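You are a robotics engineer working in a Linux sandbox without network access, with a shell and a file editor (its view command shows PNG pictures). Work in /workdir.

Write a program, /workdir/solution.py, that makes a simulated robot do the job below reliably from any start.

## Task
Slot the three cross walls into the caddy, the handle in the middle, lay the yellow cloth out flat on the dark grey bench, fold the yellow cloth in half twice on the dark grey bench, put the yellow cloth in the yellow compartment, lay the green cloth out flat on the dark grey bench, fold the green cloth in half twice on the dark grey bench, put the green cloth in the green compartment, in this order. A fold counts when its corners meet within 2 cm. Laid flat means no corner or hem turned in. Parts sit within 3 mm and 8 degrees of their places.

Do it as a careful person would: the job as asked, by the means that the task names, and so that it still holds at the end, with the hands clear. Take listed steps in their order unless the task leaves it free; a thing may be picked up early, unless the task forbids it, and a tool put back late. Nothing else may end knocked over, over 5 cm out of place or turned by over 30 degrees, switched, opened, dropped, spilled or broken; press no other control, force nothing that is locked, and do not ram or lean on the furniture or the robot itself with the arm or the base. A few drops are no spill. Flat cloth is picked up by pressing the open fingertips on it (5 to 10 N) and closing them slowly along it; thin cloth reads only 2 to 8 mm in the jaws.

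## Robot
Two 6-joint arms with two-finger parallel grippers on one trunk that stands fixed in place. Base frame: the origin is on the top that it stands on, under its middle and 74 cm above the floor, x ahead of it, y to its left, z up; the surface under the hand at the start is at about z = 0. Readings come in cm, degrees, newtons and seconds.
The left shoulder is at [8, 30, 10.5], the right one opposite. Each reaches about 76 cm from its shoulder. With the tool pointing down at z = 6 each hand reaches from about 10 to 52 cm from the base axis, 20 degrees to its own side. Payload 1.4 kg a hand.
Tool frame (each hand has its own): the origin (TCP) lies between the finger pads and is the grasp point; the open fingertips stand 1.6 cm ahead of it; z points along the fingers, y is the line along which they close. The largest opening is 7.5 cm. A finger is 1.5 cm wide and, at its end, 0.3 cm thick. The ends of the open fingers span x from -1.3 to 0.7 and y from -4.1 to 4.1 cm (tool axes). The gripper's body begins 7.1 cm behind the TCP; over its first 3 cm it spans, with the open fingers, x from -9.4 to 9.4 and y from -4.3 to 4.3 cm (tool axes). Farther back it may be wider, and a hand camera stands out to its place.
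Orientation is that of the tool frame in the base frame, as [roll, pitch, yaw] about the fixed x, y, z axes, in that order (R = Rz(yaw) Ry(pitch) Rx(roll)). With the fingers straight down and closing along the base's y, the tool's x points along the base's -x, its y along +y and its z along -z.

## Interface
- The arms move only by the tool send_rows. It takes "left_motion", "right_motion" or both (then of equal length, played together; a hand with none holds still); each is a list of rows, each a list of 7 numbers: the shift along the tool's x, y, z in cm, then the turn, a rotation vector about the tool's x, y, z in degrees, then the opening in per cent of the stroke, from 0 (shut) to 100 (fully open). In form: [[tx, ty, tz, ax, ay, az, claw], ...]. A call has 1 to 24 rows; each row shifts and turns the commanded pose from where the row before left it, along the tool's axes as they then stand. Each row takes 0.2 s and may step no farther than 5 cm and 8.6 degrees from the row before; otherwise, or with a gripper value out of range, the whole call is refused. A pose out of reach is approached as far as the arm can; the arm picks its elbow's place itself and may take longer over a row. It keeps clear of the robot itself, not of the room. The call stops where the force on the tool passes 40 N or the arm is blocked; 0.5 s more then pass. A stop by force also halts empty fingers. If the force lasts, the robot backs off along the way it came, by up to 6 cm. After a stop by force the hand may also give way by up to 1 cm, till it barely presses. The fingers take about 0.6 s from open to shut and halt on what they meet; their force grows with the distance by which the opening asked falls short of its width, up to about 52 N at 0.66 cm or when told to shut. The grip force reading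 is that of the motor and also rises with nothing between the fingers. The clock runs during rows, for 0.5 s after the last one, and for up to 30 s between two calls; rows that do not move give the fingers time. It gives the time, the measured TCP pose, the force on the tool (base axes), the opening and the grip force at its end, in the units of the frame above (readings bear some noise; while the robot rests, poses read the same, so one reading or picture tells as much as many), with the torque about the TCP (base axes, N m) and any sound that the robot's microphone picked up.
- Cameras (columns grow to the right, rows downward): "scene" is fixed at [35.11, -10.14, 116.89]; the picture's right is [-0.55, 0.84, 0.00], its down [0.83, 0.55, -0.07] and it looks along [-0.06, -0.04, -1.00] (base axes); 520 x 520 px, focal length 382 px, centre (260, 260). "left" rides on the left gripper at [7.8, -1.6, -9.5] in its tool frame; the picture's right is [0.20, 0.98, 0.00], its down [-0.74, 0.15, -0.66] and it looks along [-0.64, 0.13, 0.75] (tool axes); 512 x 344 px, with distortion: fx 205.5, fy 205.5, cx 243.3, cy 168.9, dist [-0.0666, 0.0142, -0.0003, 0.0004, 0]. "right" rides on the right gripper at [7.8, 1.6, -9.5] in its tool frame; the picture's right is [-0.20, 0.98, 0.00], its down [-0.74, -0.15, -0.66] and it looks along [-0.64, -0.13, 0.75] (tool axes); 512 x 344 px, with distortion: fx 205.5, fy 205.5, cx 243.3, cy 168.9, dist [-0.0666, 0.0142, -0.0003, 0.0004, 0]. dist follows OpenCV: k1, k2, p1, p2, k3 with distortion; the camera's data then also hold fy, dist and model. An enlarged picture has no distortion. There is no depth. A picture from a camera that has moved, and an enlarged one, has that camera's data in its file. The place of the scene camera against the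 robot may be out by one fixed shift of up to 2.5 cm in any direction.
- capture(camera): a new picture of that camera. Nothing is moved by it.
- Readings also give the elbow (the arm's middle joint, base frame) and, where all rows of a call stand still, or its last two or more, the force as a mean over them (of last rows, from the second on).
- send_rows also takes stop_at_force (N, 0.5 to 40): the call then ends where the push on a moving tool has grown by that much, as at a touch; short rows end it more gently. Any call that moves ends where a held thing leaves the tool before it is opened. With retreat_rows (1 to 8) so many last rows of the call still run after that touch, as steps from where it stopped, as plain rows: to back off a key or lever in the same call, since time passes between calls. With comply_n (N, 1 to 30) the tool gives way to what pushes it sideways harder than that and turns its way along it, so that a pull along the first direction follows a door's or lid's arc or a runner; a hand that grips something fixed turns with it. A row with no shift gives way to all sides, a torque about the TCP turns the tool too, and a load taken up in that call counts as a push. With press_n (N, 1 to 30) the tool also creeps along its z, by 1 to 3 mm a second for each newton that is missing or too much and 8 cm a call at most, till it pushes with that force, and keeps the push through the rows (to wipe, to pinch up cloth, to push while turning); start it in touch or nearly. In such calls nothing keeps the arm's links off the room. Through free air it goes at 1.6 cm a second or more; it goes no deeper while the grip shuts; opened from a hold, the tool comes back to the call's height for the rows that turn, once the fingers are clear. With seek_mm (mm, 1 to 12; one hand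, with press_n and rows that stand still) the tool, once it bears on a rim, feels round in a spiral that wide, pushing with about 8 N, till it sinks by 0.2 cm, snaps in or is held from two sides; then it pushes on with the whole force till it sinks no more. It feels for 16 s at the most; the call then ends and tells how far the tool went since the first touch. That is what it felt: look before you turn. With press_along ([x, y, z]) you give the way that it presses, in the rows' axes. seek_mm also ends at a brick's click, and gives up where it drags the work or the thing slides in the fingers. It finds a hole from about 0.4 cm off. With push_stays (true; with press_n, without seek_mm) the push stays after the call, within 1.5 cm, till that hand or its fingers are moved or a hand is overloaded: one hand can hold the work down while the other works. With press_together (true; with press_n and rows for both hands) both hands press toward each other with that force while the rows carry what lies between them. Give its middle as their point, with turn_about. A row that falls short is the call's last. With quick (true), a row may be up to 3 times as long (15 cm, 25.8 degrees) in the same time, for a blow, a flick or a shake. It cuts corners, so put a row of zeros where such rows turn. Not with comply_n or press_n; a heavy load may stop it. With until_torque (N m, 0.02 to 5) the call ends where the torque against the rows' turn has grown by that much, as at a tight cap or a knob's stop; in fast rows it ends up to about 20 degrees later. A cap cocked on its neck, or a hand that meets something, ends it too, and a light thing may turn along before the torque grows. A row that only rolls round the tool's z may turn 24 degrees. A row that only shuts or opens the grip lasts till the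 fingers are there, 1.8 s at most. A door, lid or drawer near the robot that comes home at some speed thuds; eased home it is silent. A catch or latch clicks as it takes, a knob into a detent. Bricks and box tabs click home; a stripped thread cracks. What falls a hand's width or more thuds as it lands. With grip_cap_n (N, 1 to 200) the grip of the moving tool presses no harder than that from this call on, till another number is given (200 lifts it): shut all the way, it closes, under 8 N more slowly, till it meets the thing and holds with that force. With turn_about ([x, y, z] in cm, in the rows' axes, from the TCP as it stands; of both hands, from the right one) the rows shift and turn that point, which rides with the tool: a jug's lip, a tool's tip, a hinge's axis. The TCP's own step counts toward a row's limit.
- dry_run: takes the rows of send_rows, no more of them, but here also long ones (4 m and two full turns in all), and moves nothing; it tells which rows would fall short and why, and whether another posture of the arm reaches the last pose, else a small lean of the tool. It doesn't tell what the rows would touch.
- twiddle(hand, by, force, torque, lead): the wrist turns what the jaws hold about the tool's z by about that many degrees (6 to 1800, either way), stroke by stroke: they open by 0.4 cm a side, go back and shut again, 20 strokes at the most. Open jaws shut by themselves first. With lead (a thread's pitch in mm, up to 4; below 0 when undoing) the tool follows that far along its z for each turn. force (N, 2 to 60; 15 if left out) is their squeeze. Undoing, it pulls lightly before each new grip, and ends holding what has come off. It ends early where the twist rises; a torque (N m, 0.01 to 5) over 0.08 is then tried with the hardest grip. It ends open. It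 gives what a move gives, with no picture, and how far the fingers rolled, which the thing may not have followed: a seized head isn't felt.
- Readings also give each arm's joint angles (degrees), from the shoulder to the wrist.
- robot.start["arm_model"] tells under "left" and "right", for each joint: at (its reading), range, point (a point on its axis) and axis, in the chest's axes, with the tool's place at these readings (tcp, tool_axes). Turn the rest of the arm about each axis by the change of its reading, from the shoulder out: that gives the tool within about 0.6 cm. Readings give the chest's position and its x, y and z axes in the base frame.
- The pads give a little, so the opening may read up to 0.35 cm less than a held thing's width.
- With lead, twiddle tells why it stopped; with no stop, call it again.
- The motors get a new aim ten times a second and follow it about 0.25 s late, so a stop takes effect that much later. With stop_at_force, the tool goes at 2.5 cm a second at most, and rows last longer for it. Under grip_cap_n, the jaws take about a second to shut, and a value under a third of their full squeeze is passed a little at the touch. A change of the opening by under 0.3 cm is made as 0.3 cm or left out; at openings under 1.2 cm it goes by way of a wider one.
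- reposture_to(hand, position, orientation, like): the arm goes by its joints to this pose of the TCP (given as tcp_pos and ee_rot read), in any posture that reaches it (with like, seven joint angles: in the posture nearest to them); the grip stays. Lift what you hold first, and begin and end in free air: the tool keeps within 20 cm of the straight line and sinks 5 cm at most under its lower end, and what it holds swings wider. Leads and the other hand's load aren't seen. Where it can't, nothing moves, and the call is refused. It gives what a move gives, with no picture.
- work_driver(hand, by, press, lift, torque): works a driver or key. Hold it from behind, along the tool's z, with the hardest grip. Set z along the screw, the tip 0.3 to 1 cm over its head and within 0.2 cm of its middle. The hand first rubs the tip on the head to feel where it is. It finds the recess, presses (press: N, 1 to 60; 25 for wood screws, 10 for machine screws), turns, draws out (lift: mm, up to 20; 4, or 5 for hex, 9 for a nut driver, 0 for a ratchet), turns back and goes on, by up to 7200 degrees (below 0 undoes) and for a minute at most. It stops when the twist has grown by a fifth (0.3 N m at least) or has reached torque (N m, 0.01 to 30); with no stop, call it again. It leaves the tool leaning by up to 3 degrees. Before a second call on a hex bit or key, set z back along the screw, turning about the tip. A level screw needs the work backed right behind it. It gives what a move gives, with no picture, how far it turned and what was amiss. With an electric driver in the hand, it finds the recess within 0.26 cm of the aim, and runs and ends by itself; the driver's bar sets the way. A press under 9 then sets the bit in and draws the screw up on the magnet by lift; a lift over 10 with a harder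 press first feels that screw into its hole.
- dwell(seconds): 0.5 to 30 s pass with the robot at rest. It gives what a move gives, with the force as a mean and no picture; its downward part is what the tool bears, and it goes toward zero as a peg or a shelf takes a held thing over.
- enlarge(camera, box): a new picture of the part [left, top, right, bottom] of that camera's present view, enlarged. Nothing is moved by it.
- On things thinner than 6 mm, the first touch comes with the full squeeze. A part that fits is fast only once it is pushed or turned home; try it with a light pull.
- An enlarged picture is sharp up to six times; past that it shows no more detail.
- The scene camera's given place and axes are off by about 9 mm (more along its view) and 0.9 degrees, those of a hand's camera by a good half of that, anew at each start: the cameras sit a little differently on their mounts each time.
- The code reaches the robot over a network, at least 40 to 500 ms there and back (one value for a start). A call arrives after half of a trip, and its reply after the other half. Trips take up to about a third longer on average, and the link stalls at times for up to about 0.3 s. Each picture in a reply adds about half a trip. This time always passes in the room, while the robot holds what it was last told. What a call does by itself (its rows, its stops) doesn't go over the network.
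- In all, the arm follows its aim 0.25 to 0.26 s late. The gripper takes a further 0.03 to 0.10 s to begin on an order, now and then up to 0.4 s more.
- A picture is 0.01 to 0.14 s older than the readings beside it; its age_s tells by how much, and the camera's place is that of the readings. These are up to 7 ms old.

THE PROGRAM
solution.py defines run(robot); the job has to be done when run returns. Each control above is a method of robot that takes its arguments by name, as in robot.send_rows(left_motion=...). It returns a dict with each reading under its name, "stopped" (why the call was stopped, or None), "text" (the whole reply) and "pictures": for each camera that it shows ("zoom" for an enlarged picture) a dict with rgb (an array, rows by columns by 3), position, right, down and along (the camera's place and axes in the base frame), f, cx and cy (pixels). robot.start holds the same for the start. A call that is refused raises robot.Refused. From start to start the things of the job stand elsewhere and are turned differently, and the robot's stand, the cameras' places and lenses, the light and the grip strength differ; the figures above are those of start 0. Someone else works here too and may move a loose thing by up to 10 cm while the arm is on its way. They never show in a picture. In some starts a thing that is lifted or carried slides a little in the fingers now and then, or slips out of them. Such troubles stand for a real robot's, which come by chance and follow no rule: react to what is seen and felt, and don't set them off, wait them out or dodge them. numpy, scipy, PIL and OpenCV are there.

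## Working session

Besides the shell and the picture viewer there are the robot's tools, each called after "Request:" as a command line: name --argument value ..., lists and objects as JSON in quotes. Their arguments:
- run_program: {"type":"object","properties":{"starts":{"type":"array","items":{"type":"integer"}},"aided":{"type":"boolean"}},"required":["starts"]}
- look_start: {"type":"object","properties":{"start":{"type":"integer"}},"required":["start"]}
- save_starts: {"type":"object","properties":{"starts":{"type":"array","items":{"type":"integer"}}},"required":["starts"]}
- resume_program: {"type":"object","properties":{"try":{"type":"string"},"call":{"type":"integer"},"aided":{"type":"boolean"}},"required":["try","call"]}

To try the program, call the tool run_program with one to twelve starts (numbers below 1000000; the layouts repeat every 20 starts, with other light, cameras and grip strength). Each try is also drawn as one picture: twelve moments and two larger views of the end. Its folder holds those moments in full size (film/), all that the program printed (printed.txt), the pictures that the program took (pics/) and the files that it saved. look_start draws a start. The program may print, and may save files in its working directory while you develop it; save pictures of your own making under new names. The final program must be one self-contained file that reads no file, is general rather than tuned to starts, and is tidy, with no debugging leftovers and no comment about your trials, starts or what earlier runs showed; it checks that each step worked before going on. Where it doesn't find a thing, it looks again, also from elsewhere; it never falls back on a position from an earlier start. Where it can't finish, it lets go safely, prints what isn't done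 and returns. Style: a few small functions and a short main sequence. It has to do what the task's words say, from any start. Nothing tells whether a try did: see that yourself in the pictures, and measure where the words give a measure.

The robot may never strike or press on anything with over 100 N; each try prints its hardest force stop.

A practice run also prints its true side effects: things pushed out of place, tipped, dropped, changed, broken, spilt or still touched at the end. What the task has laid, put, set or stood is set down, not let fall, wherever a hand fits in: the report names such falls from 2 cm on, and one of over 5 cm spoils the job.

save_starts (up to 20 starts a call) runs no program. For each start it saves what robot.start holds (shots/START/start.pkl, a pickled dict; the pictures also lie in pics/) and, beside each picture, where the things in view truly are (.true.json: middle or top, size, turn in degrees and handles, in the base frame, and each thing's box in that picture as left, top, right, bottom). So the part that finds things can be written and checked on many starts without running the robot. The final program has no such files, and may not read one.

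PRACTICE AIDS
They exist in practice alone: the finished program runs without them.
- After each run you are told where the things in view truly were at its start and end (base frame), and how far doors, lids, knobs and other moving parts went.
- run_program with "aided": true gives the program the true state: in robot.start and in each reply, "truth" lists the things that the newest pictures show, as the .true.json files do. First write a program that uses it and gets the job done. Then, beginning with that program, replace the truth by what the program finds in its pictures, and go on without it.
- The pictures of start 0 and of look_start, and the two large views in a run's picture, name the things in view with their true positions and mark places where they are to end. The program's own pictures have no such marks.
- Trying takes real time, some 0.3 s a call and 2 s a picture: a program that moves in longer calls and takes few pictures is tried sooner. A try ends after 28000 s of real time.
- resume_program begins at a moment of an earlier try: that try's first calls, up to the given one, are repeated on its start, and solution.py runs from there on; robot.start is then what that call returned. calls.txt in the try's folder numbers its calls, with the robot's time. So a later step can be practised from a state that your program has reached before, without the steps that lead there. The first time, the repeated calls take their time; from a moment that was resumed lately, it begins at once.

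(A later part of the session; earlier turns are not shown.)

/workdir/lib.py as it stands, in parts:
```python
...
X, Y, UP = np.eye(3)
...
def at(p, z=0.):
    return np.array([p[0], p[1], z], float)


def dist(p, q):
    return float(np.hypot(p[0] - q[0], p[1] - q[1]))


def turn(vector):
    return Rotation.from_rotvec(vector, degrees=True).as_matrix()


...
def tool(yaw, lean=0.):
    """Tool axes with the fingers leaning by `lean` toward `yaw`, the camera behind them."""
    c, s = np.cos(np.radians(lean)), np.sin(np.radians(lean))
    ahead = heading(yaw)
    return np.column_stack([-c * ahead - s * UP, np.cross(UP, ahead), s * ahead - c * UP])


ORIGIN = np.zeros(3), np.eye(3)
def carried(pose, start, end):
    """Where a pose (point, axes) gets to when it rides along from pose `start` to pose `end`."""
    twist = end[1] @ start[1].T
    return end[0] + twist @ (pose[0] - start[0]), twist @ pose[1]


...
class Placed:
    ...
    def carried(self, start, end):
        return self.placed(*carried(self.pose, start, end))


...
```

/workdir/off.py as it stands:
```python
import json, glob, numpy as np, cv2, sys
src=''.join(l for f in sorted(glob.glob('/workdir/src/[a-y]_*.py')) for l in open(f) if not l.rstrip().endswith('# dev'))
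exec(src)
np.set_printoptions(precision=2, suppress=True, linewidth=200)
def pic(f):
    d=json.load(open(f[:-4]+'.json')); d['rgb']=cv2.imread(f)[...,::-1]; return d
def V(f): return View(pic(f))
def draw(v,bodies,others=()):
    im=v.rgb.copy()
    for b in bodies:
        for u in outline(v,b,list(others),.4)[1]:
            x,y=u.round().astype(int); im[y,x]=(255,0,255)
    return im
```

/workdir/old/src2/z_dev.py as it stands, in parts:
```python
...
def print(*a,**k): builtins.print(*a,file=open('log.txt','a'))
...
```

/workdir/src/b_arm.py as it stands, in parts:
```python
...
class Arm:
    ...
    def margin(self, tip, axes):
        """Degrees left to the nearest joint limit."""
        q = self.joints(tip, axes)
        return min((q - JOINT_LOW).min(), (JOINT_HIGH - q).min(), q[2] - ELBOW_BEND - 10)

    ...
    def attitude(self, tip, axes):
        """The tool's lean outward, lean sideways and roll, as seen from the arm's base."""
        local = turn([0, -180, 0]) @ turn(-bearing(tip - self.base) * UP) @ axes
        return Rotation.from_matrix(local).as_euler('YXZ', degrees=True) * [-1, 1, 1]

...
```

View /workdir/m1.png

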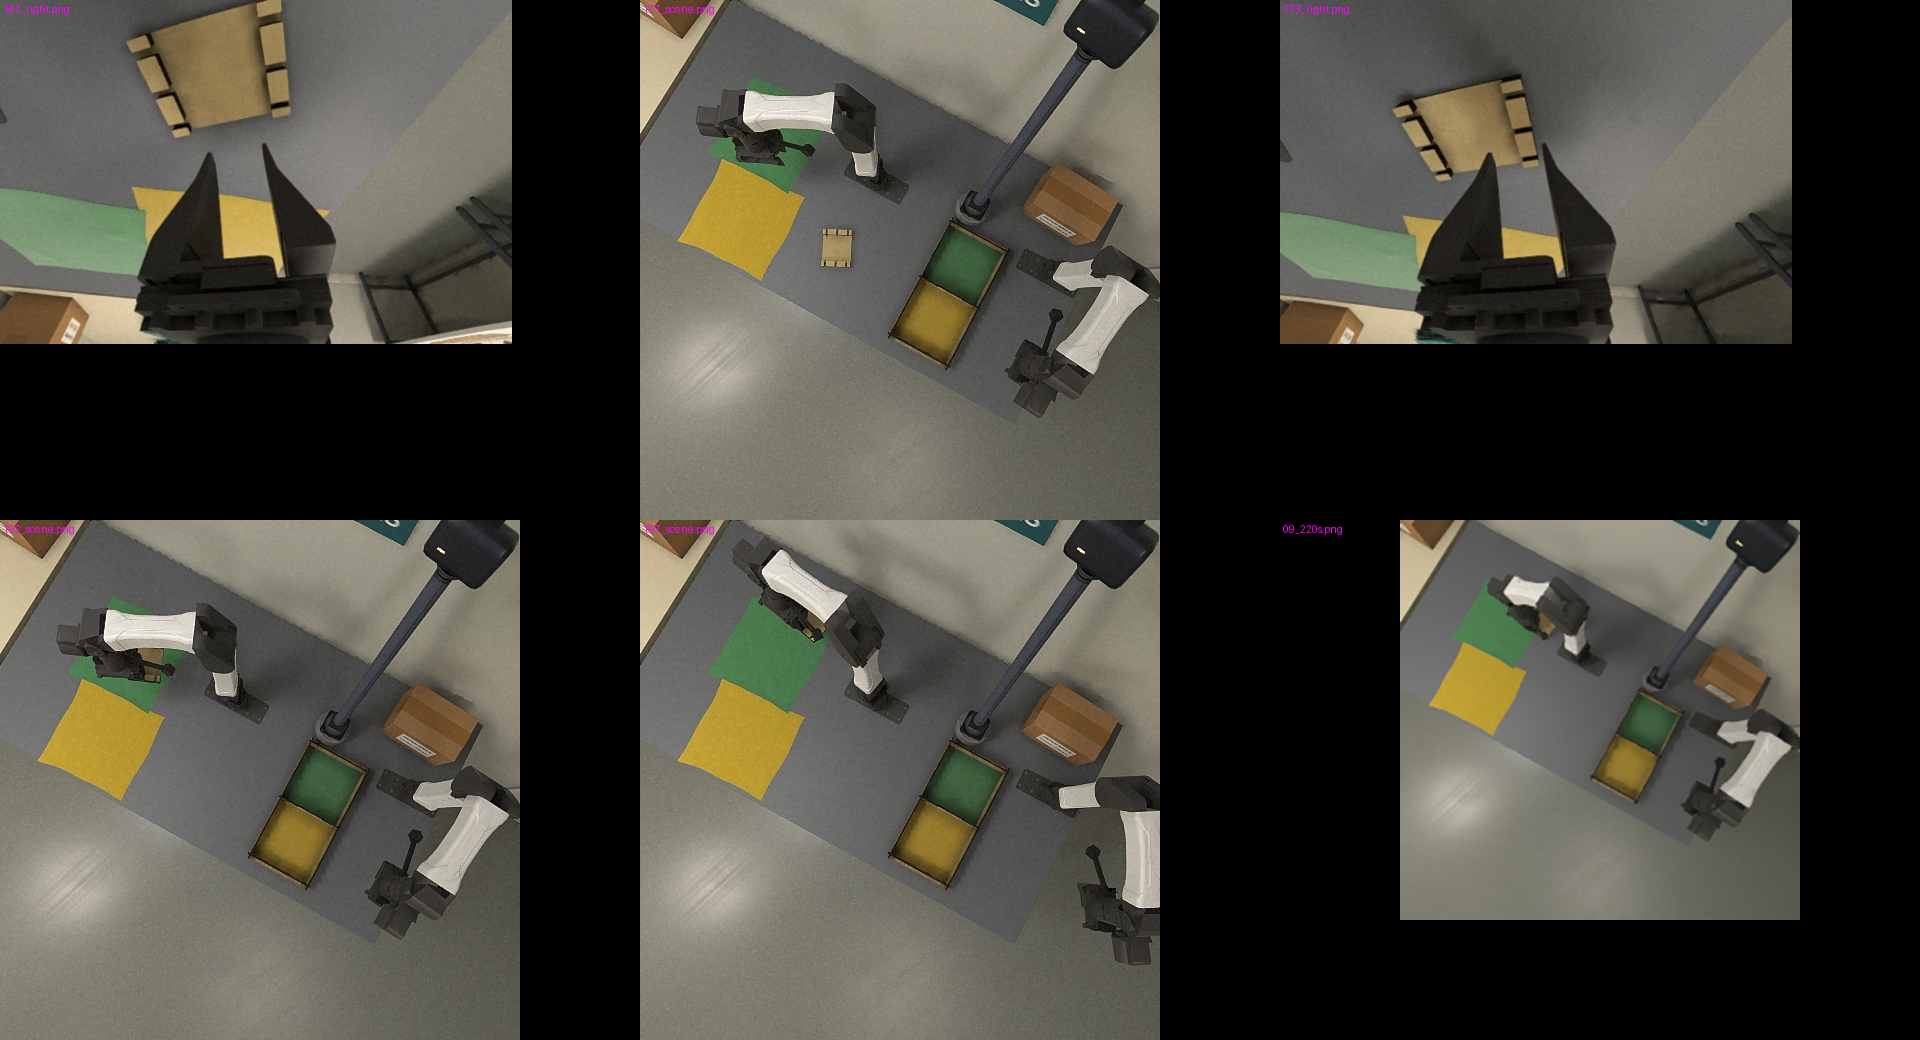

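```bash
cd /workdir; python3 - <<'E'
import glob,re,collections
C=collections.Counter(); 
for f in sorted(glob.glob('runs/0[78]*_start*/log.txt')):
    cur=None; n=0
    for l in open(f):
        if l.startswith('== move rest'):
            m=re.findall(r'\[([^\]]*)\]',l); a=[float(x) for x in m[0].split()]; b=[float(x) for x in m[2].split()]
            cur=('park',round(b[0]),round(b[1])) if b[0]<0 else ('back',round(a[1])) if a[0]<0 else ('other',); C[cur,'n']+=1
        elif l.startswith('##') or l.startswith('== slot'): cur=(l.split()[1],)
        elif 'TEXT' in l or 'STOP' in l:
            C[cur,re.sub(r'short by.*','',l.split(None,2)[2])[:140].strip()]+=1
for k in sorted(C,key=str): print(C[k],k)
E
cat > t4.py <<'E'
from t3 import *
for place in ((-10,-40.7),(-10,-41.5),(-10.5,-41.2)):
  print(place); F=[]
  for rail,yaw,lean,a in itertools.product((4.8,),(-90,90),(-10,0,10),range(0,360,5)):
    tip,axes=carried((np.array([rail,0,.75]),tool(yaw,lean)),ORIGIN,(at(place),turn(a*UP)))
    m=arm.margin(tip,axes); lens=dist(arm.eye.carried(ORIGIN,(tip,axes)).origin,arm.base); back=tip[0]-abs(axes[0])@[9.4,4.3,0]
    if m>4 and back>-16.5 and lens>9.5: print('   ',yaw,lean,a,tip,round(dist(tip,arm.base),1),'lens',round(lens,1),'back',round(back,1),'m',round(m),arm.attitude(tip,axes))
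E
python3 t4.py
```

```text
2 (('back', -40), "['right hand out of reach, approached as far as the arm can: row 3 (row 3: the arm would meet the other arm;")
25 (('back', -40), 'n')
14 (('back', -41), 'n')
1 (('back', -41), 'stopped in row 22 (right hand): the held thing left the tool; the commanded pose is now the measured one')
11 (('back', -42), 'n')
1 (('back', -42), 'stopped in row 19 (right hand): the held thing left the tool; the commanded pose is now the measured one')
5 (('back', -43), 'n')
1 (('back', -43), 'stopped in row 1 (right hand): the held thing left the tool; the commanded pose is now the measured one')
1 (('back', -43), 'stopped in row 5 (right hand): the held thing left the tool; the commanded pose is now the measured one')
1 (('green',), 'stopped in row 9 (left hand): the held thing left the tool; the commanded pose is now the measured one')
10 (('green_flat',), "['left hand out of reach, approached as far as the arm can: row 1 (row 1: the arm would meet the other arm;")
1 (('green_flat',), "['left hand out of reach, approached as far as the arm can: row 4 (row 4: the arm would meet the other arm;")
1 (('green_flat',), "['left hand out of reach, approached as far as the arm can: row 7 (row 7: the arm would meet the other arm;")
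1 (('green_flat',), 'stopped in row 8 (left hand): the force on the tool changed by as much as was asked (hand on the other arm); the commanded pose now lies on')
1 (('green_once',), "['left hand out of reach, approached as far as the arm can: row 3 (row 3: the arm would meet the other arm;")
1 (('green_once',), '["left hand out of reach, approached as far as the arm can: row 1 (row 1: the arm can\'t take that pose from this posture;')
1 (('green_once',), 'stopped in row 4 (left hand): the arm was blocked (arm near the other arm); the commanded pose is now the measured one')
3 (('green_twice',), 'stopped in row 12 (right hand): the held thing left the tool; the commanded pose is now the measured one')
1 (('greenflat',), '["right hand out of reach, approached as far as the arm can: row 2 (row 2: the arm would meet the robot\'s body;')
1 (('greenflat',), '["right hand out of reach, approached as far as the arm can: row 4 (row 4: the arm would meet the robot\'s body;')
1 (('greenflat',), 'stopped in row 10 (right hand): the held thing left the tool; the commanded pose is now the measured one')
1 (('greenflat',), 'stopped in row 4 (left hand): the force on the tool passed its limit at 40 N (the readings are from after the stop); the commanded pose is n')
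1 (('greenonce',), "['left hand out of reach, approached as far as the arm can: row 1 (row 1: the arm would meet the other arm;")
3 (('greenonce',), "['left hand out of reach, approached as far as the arm can: row 2 (row 2: the arm would meet the other arm;")
1 (('greenonce',), '["right hand out of reach, approached as far as the arm can: row 2 (row 2: the arm would meet the robot\'s body;')
3 (('greenonce',), 'stopped in row 11 (right hand): the held thing left the tool; the commanded pose is now the measured one')
1 (('greenonce',), 'stopped in row 12 (right hand): the held thing left the tool; the commanded pose is now the measured one')
1 (('greenonce',), 'stopped in row 8 (right hand): the held thing left the tool; the commanded pose is now the measured one')
3 (('greentwice',), 'stopped in row 15 (right hand): the held thing left the tool; the commanded pose is now the measured one')
8 (('greentwice',), 'stopped in row 18 (right hand): the held thing left the tool; the commanded pose is now the measured one')
1 (('greentwice',), 'stopped in row 5 (right hand): the held thing left the tool; the commanded pose is now the measured one')
1 (('greentwice',), 'stopped in row 8 (right hand): the held thing left the tool; the commanded pose is now the measured one')
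10 (('other',), 'n')
1 (('other',), 'stopped in row 5 (right hand): the held thing left the tool; the commanded pose is now the measured one')
1 (('other',), 'stopped in row 8 (right hand): the held thing left the tool; the commanded pose is now the measured one')
109 (('park', -5, -41), 'n')
1 (('park', -5, -41), 'stopped in row 13 (right hand): the held thing left the tool; the commanded pose is now the measured one')
1 (('park', -5, -41), 'stopped in row 14 (right hand): the held thing left the tool; the commanded pose is now the measured one')
2 (('park', -5, -41), 'stopped in row 2 (right hand): the force on the tool passed its limit at 40 N (the readings are from after the stop); the commanded pose is')
1 (('park', -5, -41), 'stopped in row 2 (right hand): the force on the tool passed its limit at 42 N (the readings are from after the stop); the commanded pose is')
2 (('park', -5, -41), 'stopped in row 3 (right hand): the force on the tool passed its limit at 40 N (the readings are from after the stop); the commanded pose is')
3 (('park', -5, -41), 'stopped in row 3 (right hand): the force on the tool passed its limit at 42 N (the readings are from after the stop); the commanded pose is')
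48 (('park', -6, -43), 'n')
1 (('park', -6, -43), 'stopped in row 13 (right hand): the held thing left the tool; the commanded pose is now the measured one')
1 (('park', -6, -43), 'stopped in row 2 (right hand): the force on the tool passed its limit at 41 N (the readings are from after the stop); the commanded pose is')
1 (('park', -6, -43), 'stopped in row 2 (right hand): the force on the tool passed its limit at 42 N (the readings are from after the stop); the commanded pose is')
1 (('park', -6, -43), 'stopped in row 2 (right hand): the force on the tool passed its limit at 44 N (the readings are from after the stop); the commanded pose is')
1 (('park', -6, -43), 'stopped in row 2 (right hand): the force on the tool passed its limit at 45 N (the readings are from after the stop); the commanded pose is')
1 (('park', -6, -43), 'stopped in row 3 (right hand): the force on the tool passed its limit at 40 N (the readings are from after the stop); the commanded pose is')
6 (('slot',), "['right hand out of reach, approached as far as the arm can: row 1 (row 1: the arm would meet the other arm;")
1 (('slot',), "['right hand out of reach, approached as far as the arm can: row 2 (row 2: the arm would meet the other arm;")
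1 (('slot',), "['right hand out of reach, approached as far as the arm can: row 4 (row 4: the arm would meet the other arm;")
1 (('slot',), "['right hand out of reach, approached as far as the arm can: row 7 (row 7: the arm would meet the other arm;")
1 (('slot',), 'stopped (right hand): the held thing left the tool; the commanded pose is now the measured one')
1 (('slot',), 'stopped in row 2 (right hand): the held thing left the tool; the commanded pose is now the measured one')
1 (('slot',), 'stopped in row 4 (right hand): the held thing left the tool; the commanded pose is now the measured one')
1 (('yellow_twice',), '["right hand out of reach, approached as far as the arm can: row 19 (row 19: the arm would meet the robot\'s body;')
3 (('yellow_twice',), 'stopped in row 12 (right hand): the held thing left the tool; the commanded pose is now the measured one')
10 (('yellowonce',), "['left hand out of reach, approached as far as the arm can: row 1 (row 1: the arm would meet the other arm;")
7 (('yellowonce',), "['left hand out of reach, approached as far as the arm can: row 2 (row 2: the arm would meet the other arm;")
1 (('yellowonce',), "['left hand out of reach, approached as far as the arm can: row 3 (row 3: the arm would meet the other arm;")
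1 (('yellowonce',), 'stopped (left hand): the held thing left the tool; the commanded pose is now the measured one')
1 (('yellowonce',), 'stopped in row 11 (right hand): the held thing left the tool; the commanded pose is now the measured one')
3 (('yellowonce',), 'stopped in row 12 (right hand): the held thing left the tool; the commanded pose is now the measured one')
1 (('yellowonce',), 'stopped in row 14 (left hand): the held thing left the tool; the commanded pose is now the measured one')
2 (('yellowonce',), 'stopped in row 14 (right hand): the held thing left the tool; the commanded pose is now the measured one')
1 (('yellowonce',), 'stopped in row 16 (right hand): the held thing left the tool; the commanded pose is now the measured one')
1 (('yellowonce',), 'stopped in row 17 (right hand): the held thing left the tool; the commanded pose is now the measured one')
1 (('yellowonce',), 'stopped in row 18 (right hand): the held thing left the tool; the commanded pose is now the measured one')
1 (('yellowonce',), 'stopped in row 2 (right hand): the held thing left the tool; the commanded pose is now the measured one')
2 (('yellowonce',), 'stopped in row 5 (right hand): the held thing left the tool; the commanded pose is now the measured one')
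4 (('yellowonce',), 'stopped in row 9 (left hand): the held thing left the tool; the commanded pose is now the measured one')
2 (('yellowonce',), 'stopped in row 9 (right hand): the held thing left the tool; the commanded pose is now the measured one')
1 (('yellowtwice',), "['left hand out of reach, approached as far as the arm can: row 1 (row 1: the arm would meet the other arm;")
1 (('yellowtwice',), "['left hand out of reach, approached as far as the arm can: row 3 (row 3: the arm would meet the other arm;")
1 (('yellowtwice',), "['left hand out of reach, approached as far as the arm can: row 4 (row 4: the arm would meet the other arm;")
1 (('yellowtwice',), "['left hand out of reach, approached as far as the arm can: row 5 (row 5: the arm would meet the other arm;")
1 (('yellowtwice',), "['left hand out of reach, approached as far as the arm can: row 6 (row 6: the arm would meet the other arm;")
1 (('yellowtwice',), "['left hand out of reach, approached as far as the arm can: row 8 (row 8: the arm would meet the other arm;")
1 (('yellowtwice',), "['right hand out of reach, approached as far as the arm can: row 4 (row 4: the arm would meet the other arm;")
1 (('yellowtwice',), "['right hand out of reach, approached as far as the arm can: row 7 (row 7: the arm would meet the other arm;")
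2 (('yellowtwice',), 'stopped in row 14 (left hand): the held thing left the tool; the commanded pose is now the measured one')
4 (('yellowtwice',), 'stopped in row 14 (right hand): the held thing left the tool; the commanded pose is now the measured one')
5 (('yellowtwice',), 'stopped in row 15 (right hand): the held thing left the tool; the commanded pose is now the measured one')
7 (('yellowtwice',), 'stopped in row 18 (right hand): the held thing left the tool; the commanded pose is now the measured one')
1 (('yellowtwice',), 'stopped in row 3 (right hand): the held thing left the tool; the commanded pose is now the measured one')
2 (('yellowtwice',), 'stopped in row 6 (left hand): the arm was blocked (hand on the other arm); the commanded pose is now the measured one')
1 (('yellowtwice',), 'stopped in row 6 (right hand): the force on the tool passed its limit at 43 N (the readings are from after the stop) (hand on the other arm)')
1 (('yellowtwice',), 'stopped in row 7 (left hand): the arm was blocked (hand on the other arm); the commanded pose is now the measured one')
3 (('yellowtwice',), 'stopped in row 7 (left hand): the force on the tool changed by as much as was asked (hand on the other arm); the commanded pose now lies on')
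3 (('yellowtwice',), 'stopped in row 8 (left hand): the arm was blocked (hand on the other arm); the commanded pose is now the measured one')
4 (('yellowtwice',), 'stopped in row 8 (left hand): the force on the tool changed by as much as was asked (hand on the other arm); the commanded pose now lies on')
1 (('yellowtwice',), 'stopped in row 8 (right hand): the force on the tool changed by as much as was asked (hand on the other arm); the commanded pose now lies on')
1 (('yellowtwice',), 'stopped in row 8 (right hand): the force on the tool passed its limit at 43 N (the readings are from after the stop) (hand on the other arm)')
(-10, -40.7)
    -90 -10 0 [ -5.2  -40.7    0.75] 15.5 lens 10.8 back -9.5 m 23 [ -6.94   7.21 -45.87]
    -90 -10 5 [ -5.22 -40.28   0.75] 15.2 lens 11.0 back -10.3 m 24 [ -6.13   7.92 -52.07]
    -90 -10 10 [ -5.27 -39.87   0.75] 15.0 lens 11.4 back -11.1 m 25 [ -5.22   8.54 -58.42]
    -90 -10 15 [ -5.36 -39.46   0.75] 14.8 lens 11.8 back -11.9 m 26 [ -4.23   9.07 -64.89]
    -90 -10 20 [ -5.49 -39.06   0.75] 14.6 lens 12.3 back -12.7 m 26 [ -3.16   9.49 -71.49]
    -90 -10 25 [ -5.65 -38.67   0.75] 14.5 lens 12.9 back -13.5 m 26 [ -2.04   9.79 -78.16]
    -90 -10 30 [ -5.84 -38.3    0.75] 14.5 lens 13.5 back -14.2 m 26 [ -0.88   9.96 -84.9 ]
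    -90 -10 35 [ -6.07 -37.95   0.75] 14.4 lens 14.2 back -14.9 m 26 [  0.29  10.   -91.66]
    -90 -10 40 [ -6.32 -37.61   0.75] 14.5 lens 14.9 back -15.6 m 26 [  1.46   9.89 -98.41]
    -90 -10 45 [ -6.61 -37.31   0.75] 14.6 lens 15.6 back -16.2 m 25 [   2.6     9.66 -105.12]
    -90 -10 315 [ -6.61 -44.09   0.75] 18.9 lens 13.4 back -16.2 m 12 [-9.98 -0.55  3.14]
    -90 -10 320 [ -6.32 -43.79   0.75] 18.5 lens 12.8 back -15.6 m 14 [-10.     0.31  -1.77]
    -90 -10 325 [ -6.07 -43.45   0.75] 18.1 lens 12.2 back -14.9 m 15 [-9.93  1.19 -6.79]
    -90 -10 330 [ -5.84 -43.1    0.75] 17.7 lens 11.7 back -14.2 m 16 [ -9.78   2.09 -11.94]
    -90 -10 335 [ -5.65 -42.73   0.75] 17.3 lens 11.3 back -13.5 m 18 [ -9.55   2.99 -17.22]
    -90 -10 340 [ -5.49 -42.34   0.75] 16.9 lens 11.0 back -12.7 m 19 [ -9.22   3.88 -22.64]
    -90 -10 345 [ -5.36 -41.94   0.75] 16.5 lens 10.8 back -11.9 m 20 [ -8.8    4.76 -28.21]
    -90 -10 350 [ -5.27 -41.53   0.75] 16.1 lens 10.7 back -11.1 m 21 [ -8.28   5.62 -33.94]
    -90 -10 355 [ -5.22 -41.12   0.75] 15.8 lens 10.7 back -10.3 m 22 [ -7.66   6.44 -39.82]
    -90 0 0 [ -5.2  -40.7    0.75] 15.5 lens 10.0 back -9.5 m 18 [ -0.     0.   -46.31]
    -90 0 5 [ -5.22 -40.28   0.75] 15.2 lens 10.6 back -10.3 m 19 [ -0.     0.   -52.49]
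    -90 0 10 [ -5.27 -39.87   0.75] 15.0 lens 11.2 back -11.1 m 18 [ -0.     0.   -58.81]
    -90 0 15 [ -5.36 -39.46   0.75] 14.8 lens 11.9 back -11.9 m 18 [ -0.     0.   -65.23]
    -90 0 20 [ -5.49 -39.06   0.75] 14.6 lens 12.7 back -12.7 m 18 [ -0.     0.   -71.75]
    -90 0 25 [ -5.65 -38.67   0.75] 14.5 lens 13.5 back -13.5 m 17 [ -0.     0.   -78.34]
    -90 0 30 [ -5.84 -38.3    0.75] 14.5 lens 14.3 back -14.3 m 16 [ -0.     0.   -84.98]
    -90 0 35 [ -6.07 -37.95   0.75] 14.4 lens 15.2 back -15.0 m 15 [ -0.     0.   -91.64]
    -90 0 40 [ -6.32 -37.61   0.75] 14.5 lens 16.1 back -15.7 m 14 [ -0.     0.   -98.29]
    -90 0 45 [ -6.61 -37.31   0.75] 14.6 lens 17.0 back -16.3 m 13 [  -0.      0.   -104.91]
    -90 0 315 [ -6.61 -44.09   0.75] 18.9 lens 11.4 back -16.3 m 13 [-0.    0.    3.19]
    -90 0 320 [ -6.32 -43.79   0.75] 18.5 lens 10.8 back -15.7 m 14 [-0.    0.   -1.79]
    -90 0 325 [ -6.07 -43.45   0.75] 18.1 lens 10.2 back -15.0 m 14 [-0.    0.   -6.89]
    -90 0 330 [ -5.84 -43.1    0.75] 17.7 lens 9.7 back -14.3 m 15 [ -0.     0.   -12.12]
    -90 0 355 [ -5.22 -41.12   0.75] 15.8 lens 9.6 back -10.3 m 18 [ -0.     0.   -40.26]
    -90 10 0 [ -5.2  -40.7    0.75] 15.5 lens 9.6 back -9.5 m 12 [  6.94  -7.21 -45.87]
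    -90 10 5 [ -5.22 -40.28   0.75] 15.2 lens 10.4 back -10.3 m 11 [  6.13  -7.92 -52.07]
    -90 10 10 [ -5.27 -39.87   0.75] 15.0 lens 11.3 back -11.1 m 10 [  5.22  -8.54 -58.42]
    -90 10 15 [ -5.36 -39.46   0.75] 14.8 lens 12.3 back -11.9 m 9 [  4.23  -9.07 -64.89]
    -90 10 20 [ -5.49 -39.06   0.75] 14.6 lens 13.2 back -12.7 m 7 [  3.16  -9.49 -71.49]
    -90 10 25 [ -5.65 -38.67   0.75] 14.5 lens 14.2 back -13.5 m 6 [  2.04  -9.79 -78.16]
    -90 10 30 [ -5.84 -38.3    0.75] 14.5 lens 15.2 back -14.2 m 5 [  0.88  -9.96 -84.9 ]
    -90 10 315 [ -6.61 -44.09   0.75] 18.9 lens 9.7 back -16.2 m 13 [9.98 0.55 3.14]
(-10, -41.5)
    -90 -10 0 [ -5.2  -41.5    0.75] 16.1 lens 11.2 back -9.5 m 24 [ -7.2    6.96 -43.8 ]
    -90 -10 5 [ -5.22 -41.08   0.75] 15.8 lens 11.4 back -10.3 m 25 [ -6.42   7.68 -49.92]
    -90 -10 10 [ -5.27 -40.67   0.75] 15.5 lens 11.7 back -11.1 m 26 [ -5.55   8.33 -56.18]
    -90 -10 15 [ -5.36 -40.26   0.75] 15.3 lens 12.1 back -11.9 m 27 [ -4.59   8.89 -62.57]
    -90 -10 20 [ -5.49 -39.86   0.75] 15.1 lens 12.5 back -12.7 m 27 [ -3.56   9.35 -69.08]
    -90 -10 25 [ -5.65 -39.47   0.75] 15.0 lens 13.1 back -13.5 m 27 [ -2.46   9.7  -75.68]
    -90 -10 30 [ -5.84 -39.1    0.75] 14.9 lens 13.7 back -14.2 m 28 [ -1.33   9.91 -82.35]
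    -90 -10 35 [ -6.07 -38.75   0.75] 14.9 lens 14.4 back -14.9 m 27 [ -0.16  10.   -89.05]
    -90 -10 40 [ -6.32 -38.41   0.75] 14.9 lens 15.1 back -15.6 m 27 [  1.     9.95 -95.76]
    -90 -10 45 [ -6.61 -38.11   0.75] 15.0 lens 15.8 back -16.2 m 26 [   2.14    9.77 -102.44]
    -90 -10 315 [ -6.61 -44.89   0.75] 19.5 lens 14.1 back -16.2 m 13 [-9.97 -0.83  4.68]
    -90 -10 320 [ -6.32 -44.59   0.75] 19.1 lens 13.5 back -15.6 m 15 [-10.     0.03  -0.19]
    -90 -10 325 [ -6.07 -44.25   0.75] 18.7 lens 12.9 back -14.9 m 16 [-9.96  0.91 -5.17]
    -90 -10 330 [ -5.84 -43.9    0.75] 18.3 lens 12.4 back -14.2 m 18 [ -9.84   1.8  -10.28]
    -90 -10 335 [ -5.65 -43.53   0.75] 17.9 lens 11.9 back -13.5 m 19 [ -9.63   2.7  -15.5 ]
    -90 -10 340 [ -5.49 -43.14   0.75] 17.5 lens 11.5 back -12.7 m 20 [ -9.34   3.59 -20.87]
    -90 -10 345 [ -5.36 -42.74   0.75] 17.1 lens 11.3 back -11.9 m 21 [ -8.95   4.48 -26.38]
    -90 -10 350 [ -5.27 -42.33   0.75] 16.7 lens 11.1 back -11.1 m 22 [ -8.47   5.34 -32.03]
    -90 -10 355 [ -5.22 -41.92   0.75] 16.4 lens 11.1 back -10.3 m 24 [ -7.88   6.17 -37.84]
    -90 0 0 [ -5.2  -41.5    0.75] 16.1 lens 10.3 back -9.5 m 20 [ -0.     0.   -44.24]
    -90 0 5 [ -5.22 -41.08   0.75] 15.8 lens 10.8 back -10.3 m 20 [ -0.     0.   -50.35]
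    -90 0 10 [ -5.27 -40.67   0.75] 15.5 lens 11.4 back -11.1 m 20 [ -0.     0.   -56.58]
    -90 0 15 [ -5.36 -40.26   0.75] 15.3 lens 12.0 back -11.9 m 20 [ -0.     0.   -62.93]
    -90 0 20 [ -5.49 -39.86   0.75] 15.1 lens 12.8 back -12.7 m 19 [ -0.     0.   -69.37]
    -90 0 25 [ -5.65 -39.47   0.75] 15.0 lens 13.6 back -13.5 m 19 [ -0.     0.   -75.89]
    -90 0 30 [ -5.84 -39.1    0.75] 14.9 lens 14.4 back -14.3 m 18 [ -0.     0.   -82.46]
    -90 0 35 [ -6.07 -38.75   0.75] 14.9 lens 15.3 back -15.0 m 17 [ -0.     0.   -89.07]
    -90 0 40 [ -6.32 -38.41   0.75] 14.9 lens 16.1 back -15.7 m 16 [ -0.     0.   -95.67]
    -90 0 45 [ -6.61 -38.11   0.75] 15.0 lens 17.0 back -16.3 m 15 [  -0.      0.   -102.26]
    -90 0 315 [ -6.61 -44.89   0.75] 19.5 lens 12.1 back -16.3 m 14 [-0.    0.    4.76]
    -90 0 320 [ -6.32 -44.59   0.75] 19.1 lens 11.4 back -15.7 m 15 [-0.    0.   -0.19]
    -90 0 325 [ -6.07 -44.25   0.75] 18.7 lens 10.8 back -15.0 m 16 [-0.    0.   -5.25]
    -90 0 330 [ -5.84 -43.9    0.75] 18.3 lens 10.3 back -14.3 m 17 [ -0.     0.   -10.43]
    -90 0 335 [ -5.65 -43.53   0.75] 17.9 lens 10.0 back -13.5 m 17 [ -0.     0.   -15.73]
    -90 0 340 [ -5.49 -43.14   0.75] 17.5 lens 9.7 back -12.7 m 18 [ -0.     0.   -21.16]
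    -90 0 345 [ -5.36 -42.74   0.75] 17.1 lens 9.6 back -11.9 m 19 [ -0.     0.   -26.73]
    -90 0 350 [ -5.27 -42.33   0.75] 16.7 lens 9.7 back -11.1 m 19 [ -0.     0.   -32.43]
    -90 0 355 [ -5.22 -41.92   0.75] 16.4 lens 9.9 back -10.3 m 20 [ -0.     0.   -38.27]
    -90 10 0 [ -5.2  -41.5    0.75] 16.1 lens 9.8 back -9.5 m 14 [  7.2   -6.96 -43.8 ]
    -90 10 5 [ -5.22 -41.08   0.75] 15.8 lens 10.5 back -10.3 m 13 [  6.42  -7.68 -49.92]
    -90 10 10 [ -5.27 -40.67   0.75] 15.5 lens 11.4 back -11.1 m 12 [  5.55  -8.33 -56.18]
    -90 10 15 [ -5.36 -40.26   0.75] 15.3 lens 12.3 back -11.9 m 11 [  4.59  -8.89 -62.57]
    -90 10 20 [ -5.49 -39.86   0.75] 15.1 lens 13.2 back -12.7 m 10 [  3.56  -9.35 -69.08]
    -90 10 25 [ -5.65 -39.47   0.75] 15.0 lens 14.2 back -13.5 m 8 [  2.46  -9.7  -75.68]
    -90 10 30 [ -5.84 -39.1    0.75] 14.9 lens 15.2 back -14.2 m 7 [  1.33  -9.91 -82.35]
    -90 10 35 [ -6.07 -38.75   0.75] 14.9 lens 16.2 back -14.9 m 5 [  0.16 -10.   -89.05]
    -90 10 315 [ -6.61 -44.89   0.75] 19.5 lens 10.4 back -16.2 m 14 [9.97 0.83 4.68]
    -90 10 320 [ -6.32 -44.59   0.75] 19.1 lens 9.7 back -15.6 m 15 [10.   -0.03 -0.19]
(-10.5, -41.2)
    -90 -10 0 [ -5.7  -41.2    0.75] 16.2 lens 11.5 back -10.0 m 23 [ -6.95   7.21 -45.81]
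    -90 -10 5 [ -5.72 -40.78   0.75] 15.9 lens 11.7 back -10.8 m 24 [ -6.14   7.91 -51.96]
    -90 -10 10 [ -5.77 -40.37   0.75] 15.7 lens 12.0 back -11.6 m 24 [ -5.24   8.53 -58.24]
    -90 -10 15 [ -5.86 -39.96   0.75] 15.5 lens 12.4 back -12.4 m 25 [ -4.26   9.05 -64.65]
    -90 -10 20 [ -5.99 -39.56   0.75] 15.3 lens 12.9 back -13.2 m 25 [ -3.21   9.47 -71.17]
    -90 -10 25 [ -6.15 -39.17   0.75] 15.2 lens 13.5 back -14.0 m 26 [ -2.11   9.78 -77.77]
    -90 -10 30 [ -6.34 -38.8    0.75] 15.2 lens 14.1 back -14.7 m 26 [ -0.97   9.95 -84.43]
    -90 -10 35 [ -6.57 -38.45   0.75] 15.1 lens 14.8 back -15.4 m 25 [  0.19  10.   -91.11]
    -90 -10 40 [ -6.82 -38.11   0.75] 15.2 lens 15.5 back -16.1 m 25 [  1.35   9.91 -97.79]
    -90 -10 320 [ -6.82 -44.29   0.75] 19.2 lens 13.5 back -16.1 m 14 [-9.99  0.33 -1.88]
    -90 -10 325 [ -6.57 -43.95   0.75] 18.8 lens 12.9 back -15.4 m 15 [-9.93  1.21 -6.9 ]
    -90 -10 330 [ -6.34 -43.6    0.75] 18.4 lens 12.4 back -14.7 m 16 [ -9.78   2.11 -12.05]
    -90 -10 335 [ -6.15 -43.23   0.75] 18.0 lens 12.0 back -14.0 m 18 [ -9.54   3.   -17.31]
    -90 -10 340 [ -5.99 -42.84   0.75] 17.6 lens 11.7 back -13.2 m 19 [ -9.22   3.9  -22.72]
    -90 -10 345 [ -5.86 -42.44   0.75] 17.2 lens 11.5 back -12.4 m 20 [ -8.8    4.77 -28.27]
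    -90 -10 350 [ -5.77 -42.03   0.75] 16.8 lens 11.4 back -11.6 m 21 [ -8.28   5.63 -33.97]
    -90 -10 355 [ -5.72 -41.62   0.75] 16.5 lens 11.4 back -10.8 m 22 [ -7.67   6.44 -39.81]
    -90 0 0 [ -5.7  -41.2    0.75] 16.2 lens 10.6 back -10.0 m 18 [ -0.     0.   -46.25]
    -90 0 5 [ -5.72 -40.78   0.75] 15.9 lens 11.2 back -10.8 m 18 [ -0.     0.   -52.38]
    -90 0 10 [ -5.77 -40.37   0.75] 15.7 lens 11.8 back -11.6 m 18 [ -0.     0.   -58.63]
    -90 0 15 [ -5.86 -39.96   0.75] 15.5 lens 12.5 back -12.4 m 18 [ -0.     0.   -64.99]
    -90 0 20 [ -5.99 -39.56   0.75] 15.3 lens 13.2 back -13.2 m 18 [ -0.     0.   -71.44]
    -90 0 25 [ -6.15 -39.17   0.75] 15.2 lens 14.0 back -14.0 m 17 [ -0.     0.   -77.95]
    -90 0 30 [ -6.34 -38.8    0.75] 15.2 lens 14.9 back -14.8 m 16 [ -0.     0.   -84.51]
    -90 0 35 [ -6.57 -38.45   0.75] 15.1 lens 15.7 back -15.5 m 15 [ -0.    0.  -91.1]
    -90 0 40 [ -6.82 -38.11   0.75] 15.2 lens 16.6 back -16.2 m 14 [ -0.     0.   -97.67]
    -90 0 320 [ -6.82 -44.29   0.75] 19.2 lens 11.5 back -16.2 m 13 [-0.    0.   -1.91]
    -90 0 325 [ -6.57 -43.95   0.75] 18.8 lens 10.9 back -15.5 m 14 [-0.    0.   -7.01]
    -90 0 330 [ -6.34 -43.6    0.75] 18.4 lens 10.4 back -14.8 m 15 [ -0.     0.   -12.23]
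    -90 0 335 [ -6.15 -43.23   0.75] 18.0 lens 10.1 back -14.0 m 16 [ -0.     0.   -17.57]
    -90 0 340 [ -5.99 -42.84   0.75] 17.6 lens 9.9 back -13.2 m 17 [ -0.     0.   -23.03]
    -90 0 345 [ -5.86 -42.44   0.75] 17.2 lens 9.9 back -12.4 m 17 [ -0.     0.   -28.64]
    -90 0 350 [ -5.77 -42.03   0.75] 16.8 lens 10.0 back -11.6 m 18 [ -0.     0.   -34.37]
    -90 0 355 [ -5.72 -41.62   0.75] 16.5 lens 10.2 back -10.8 m 18 [ -0.     0.   -40.25]
    -90 10 0 [ -5.7  -41.2    0.75] 16.2 lens 10.2 back -10.0 m 12 [  6.95  -7.21 -45.81]
    -90 10 5 [ -5.72 -40.78   0.75] 15.9 lens 11.0 back -10.8 m 11 [  6.14  -7.91 -51.96]
    -90 10 10 [ -5.77 -40.37   0.75] 15.7 lens 11.8 back -11.6 m 10 [  5.24  -8.53 -58.24]
    -90 10 15 [ -5.86 -39.96   0.75] 15.5 lens 12.8 back -12.4 m 9 [  4.26  -9.05 -64.65]
    -90 10 20 [ -5.99 -39.56   0.75] 15.3 lens 13.7 back -13.2 m 8 [  3.21  -9.47 -71.17]
    -90 10 25 [ -6.15 -39.17   0.75] 15.2 lens 14.7 back -14.0 m 6 [  2.11  -9.78 -77.77]
    -90 10 30 [ -6.34 -38.8    0.75] 15.2 lens 15.7 back -14.7 m 5 [  0.97  -9.95 -84.43]
    -90 10 320 [ -6.82 -44.29   0.75] 19.2 lens 9.7 back -16.1 m 13 [ 9.99 -0.33 -1.88]
    -90 10 355 [ -5.72 -41.62   0.75] 16.5 lens 9.5 back -10.8 m 12 [  7.67  -6.44 -39.81]
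```

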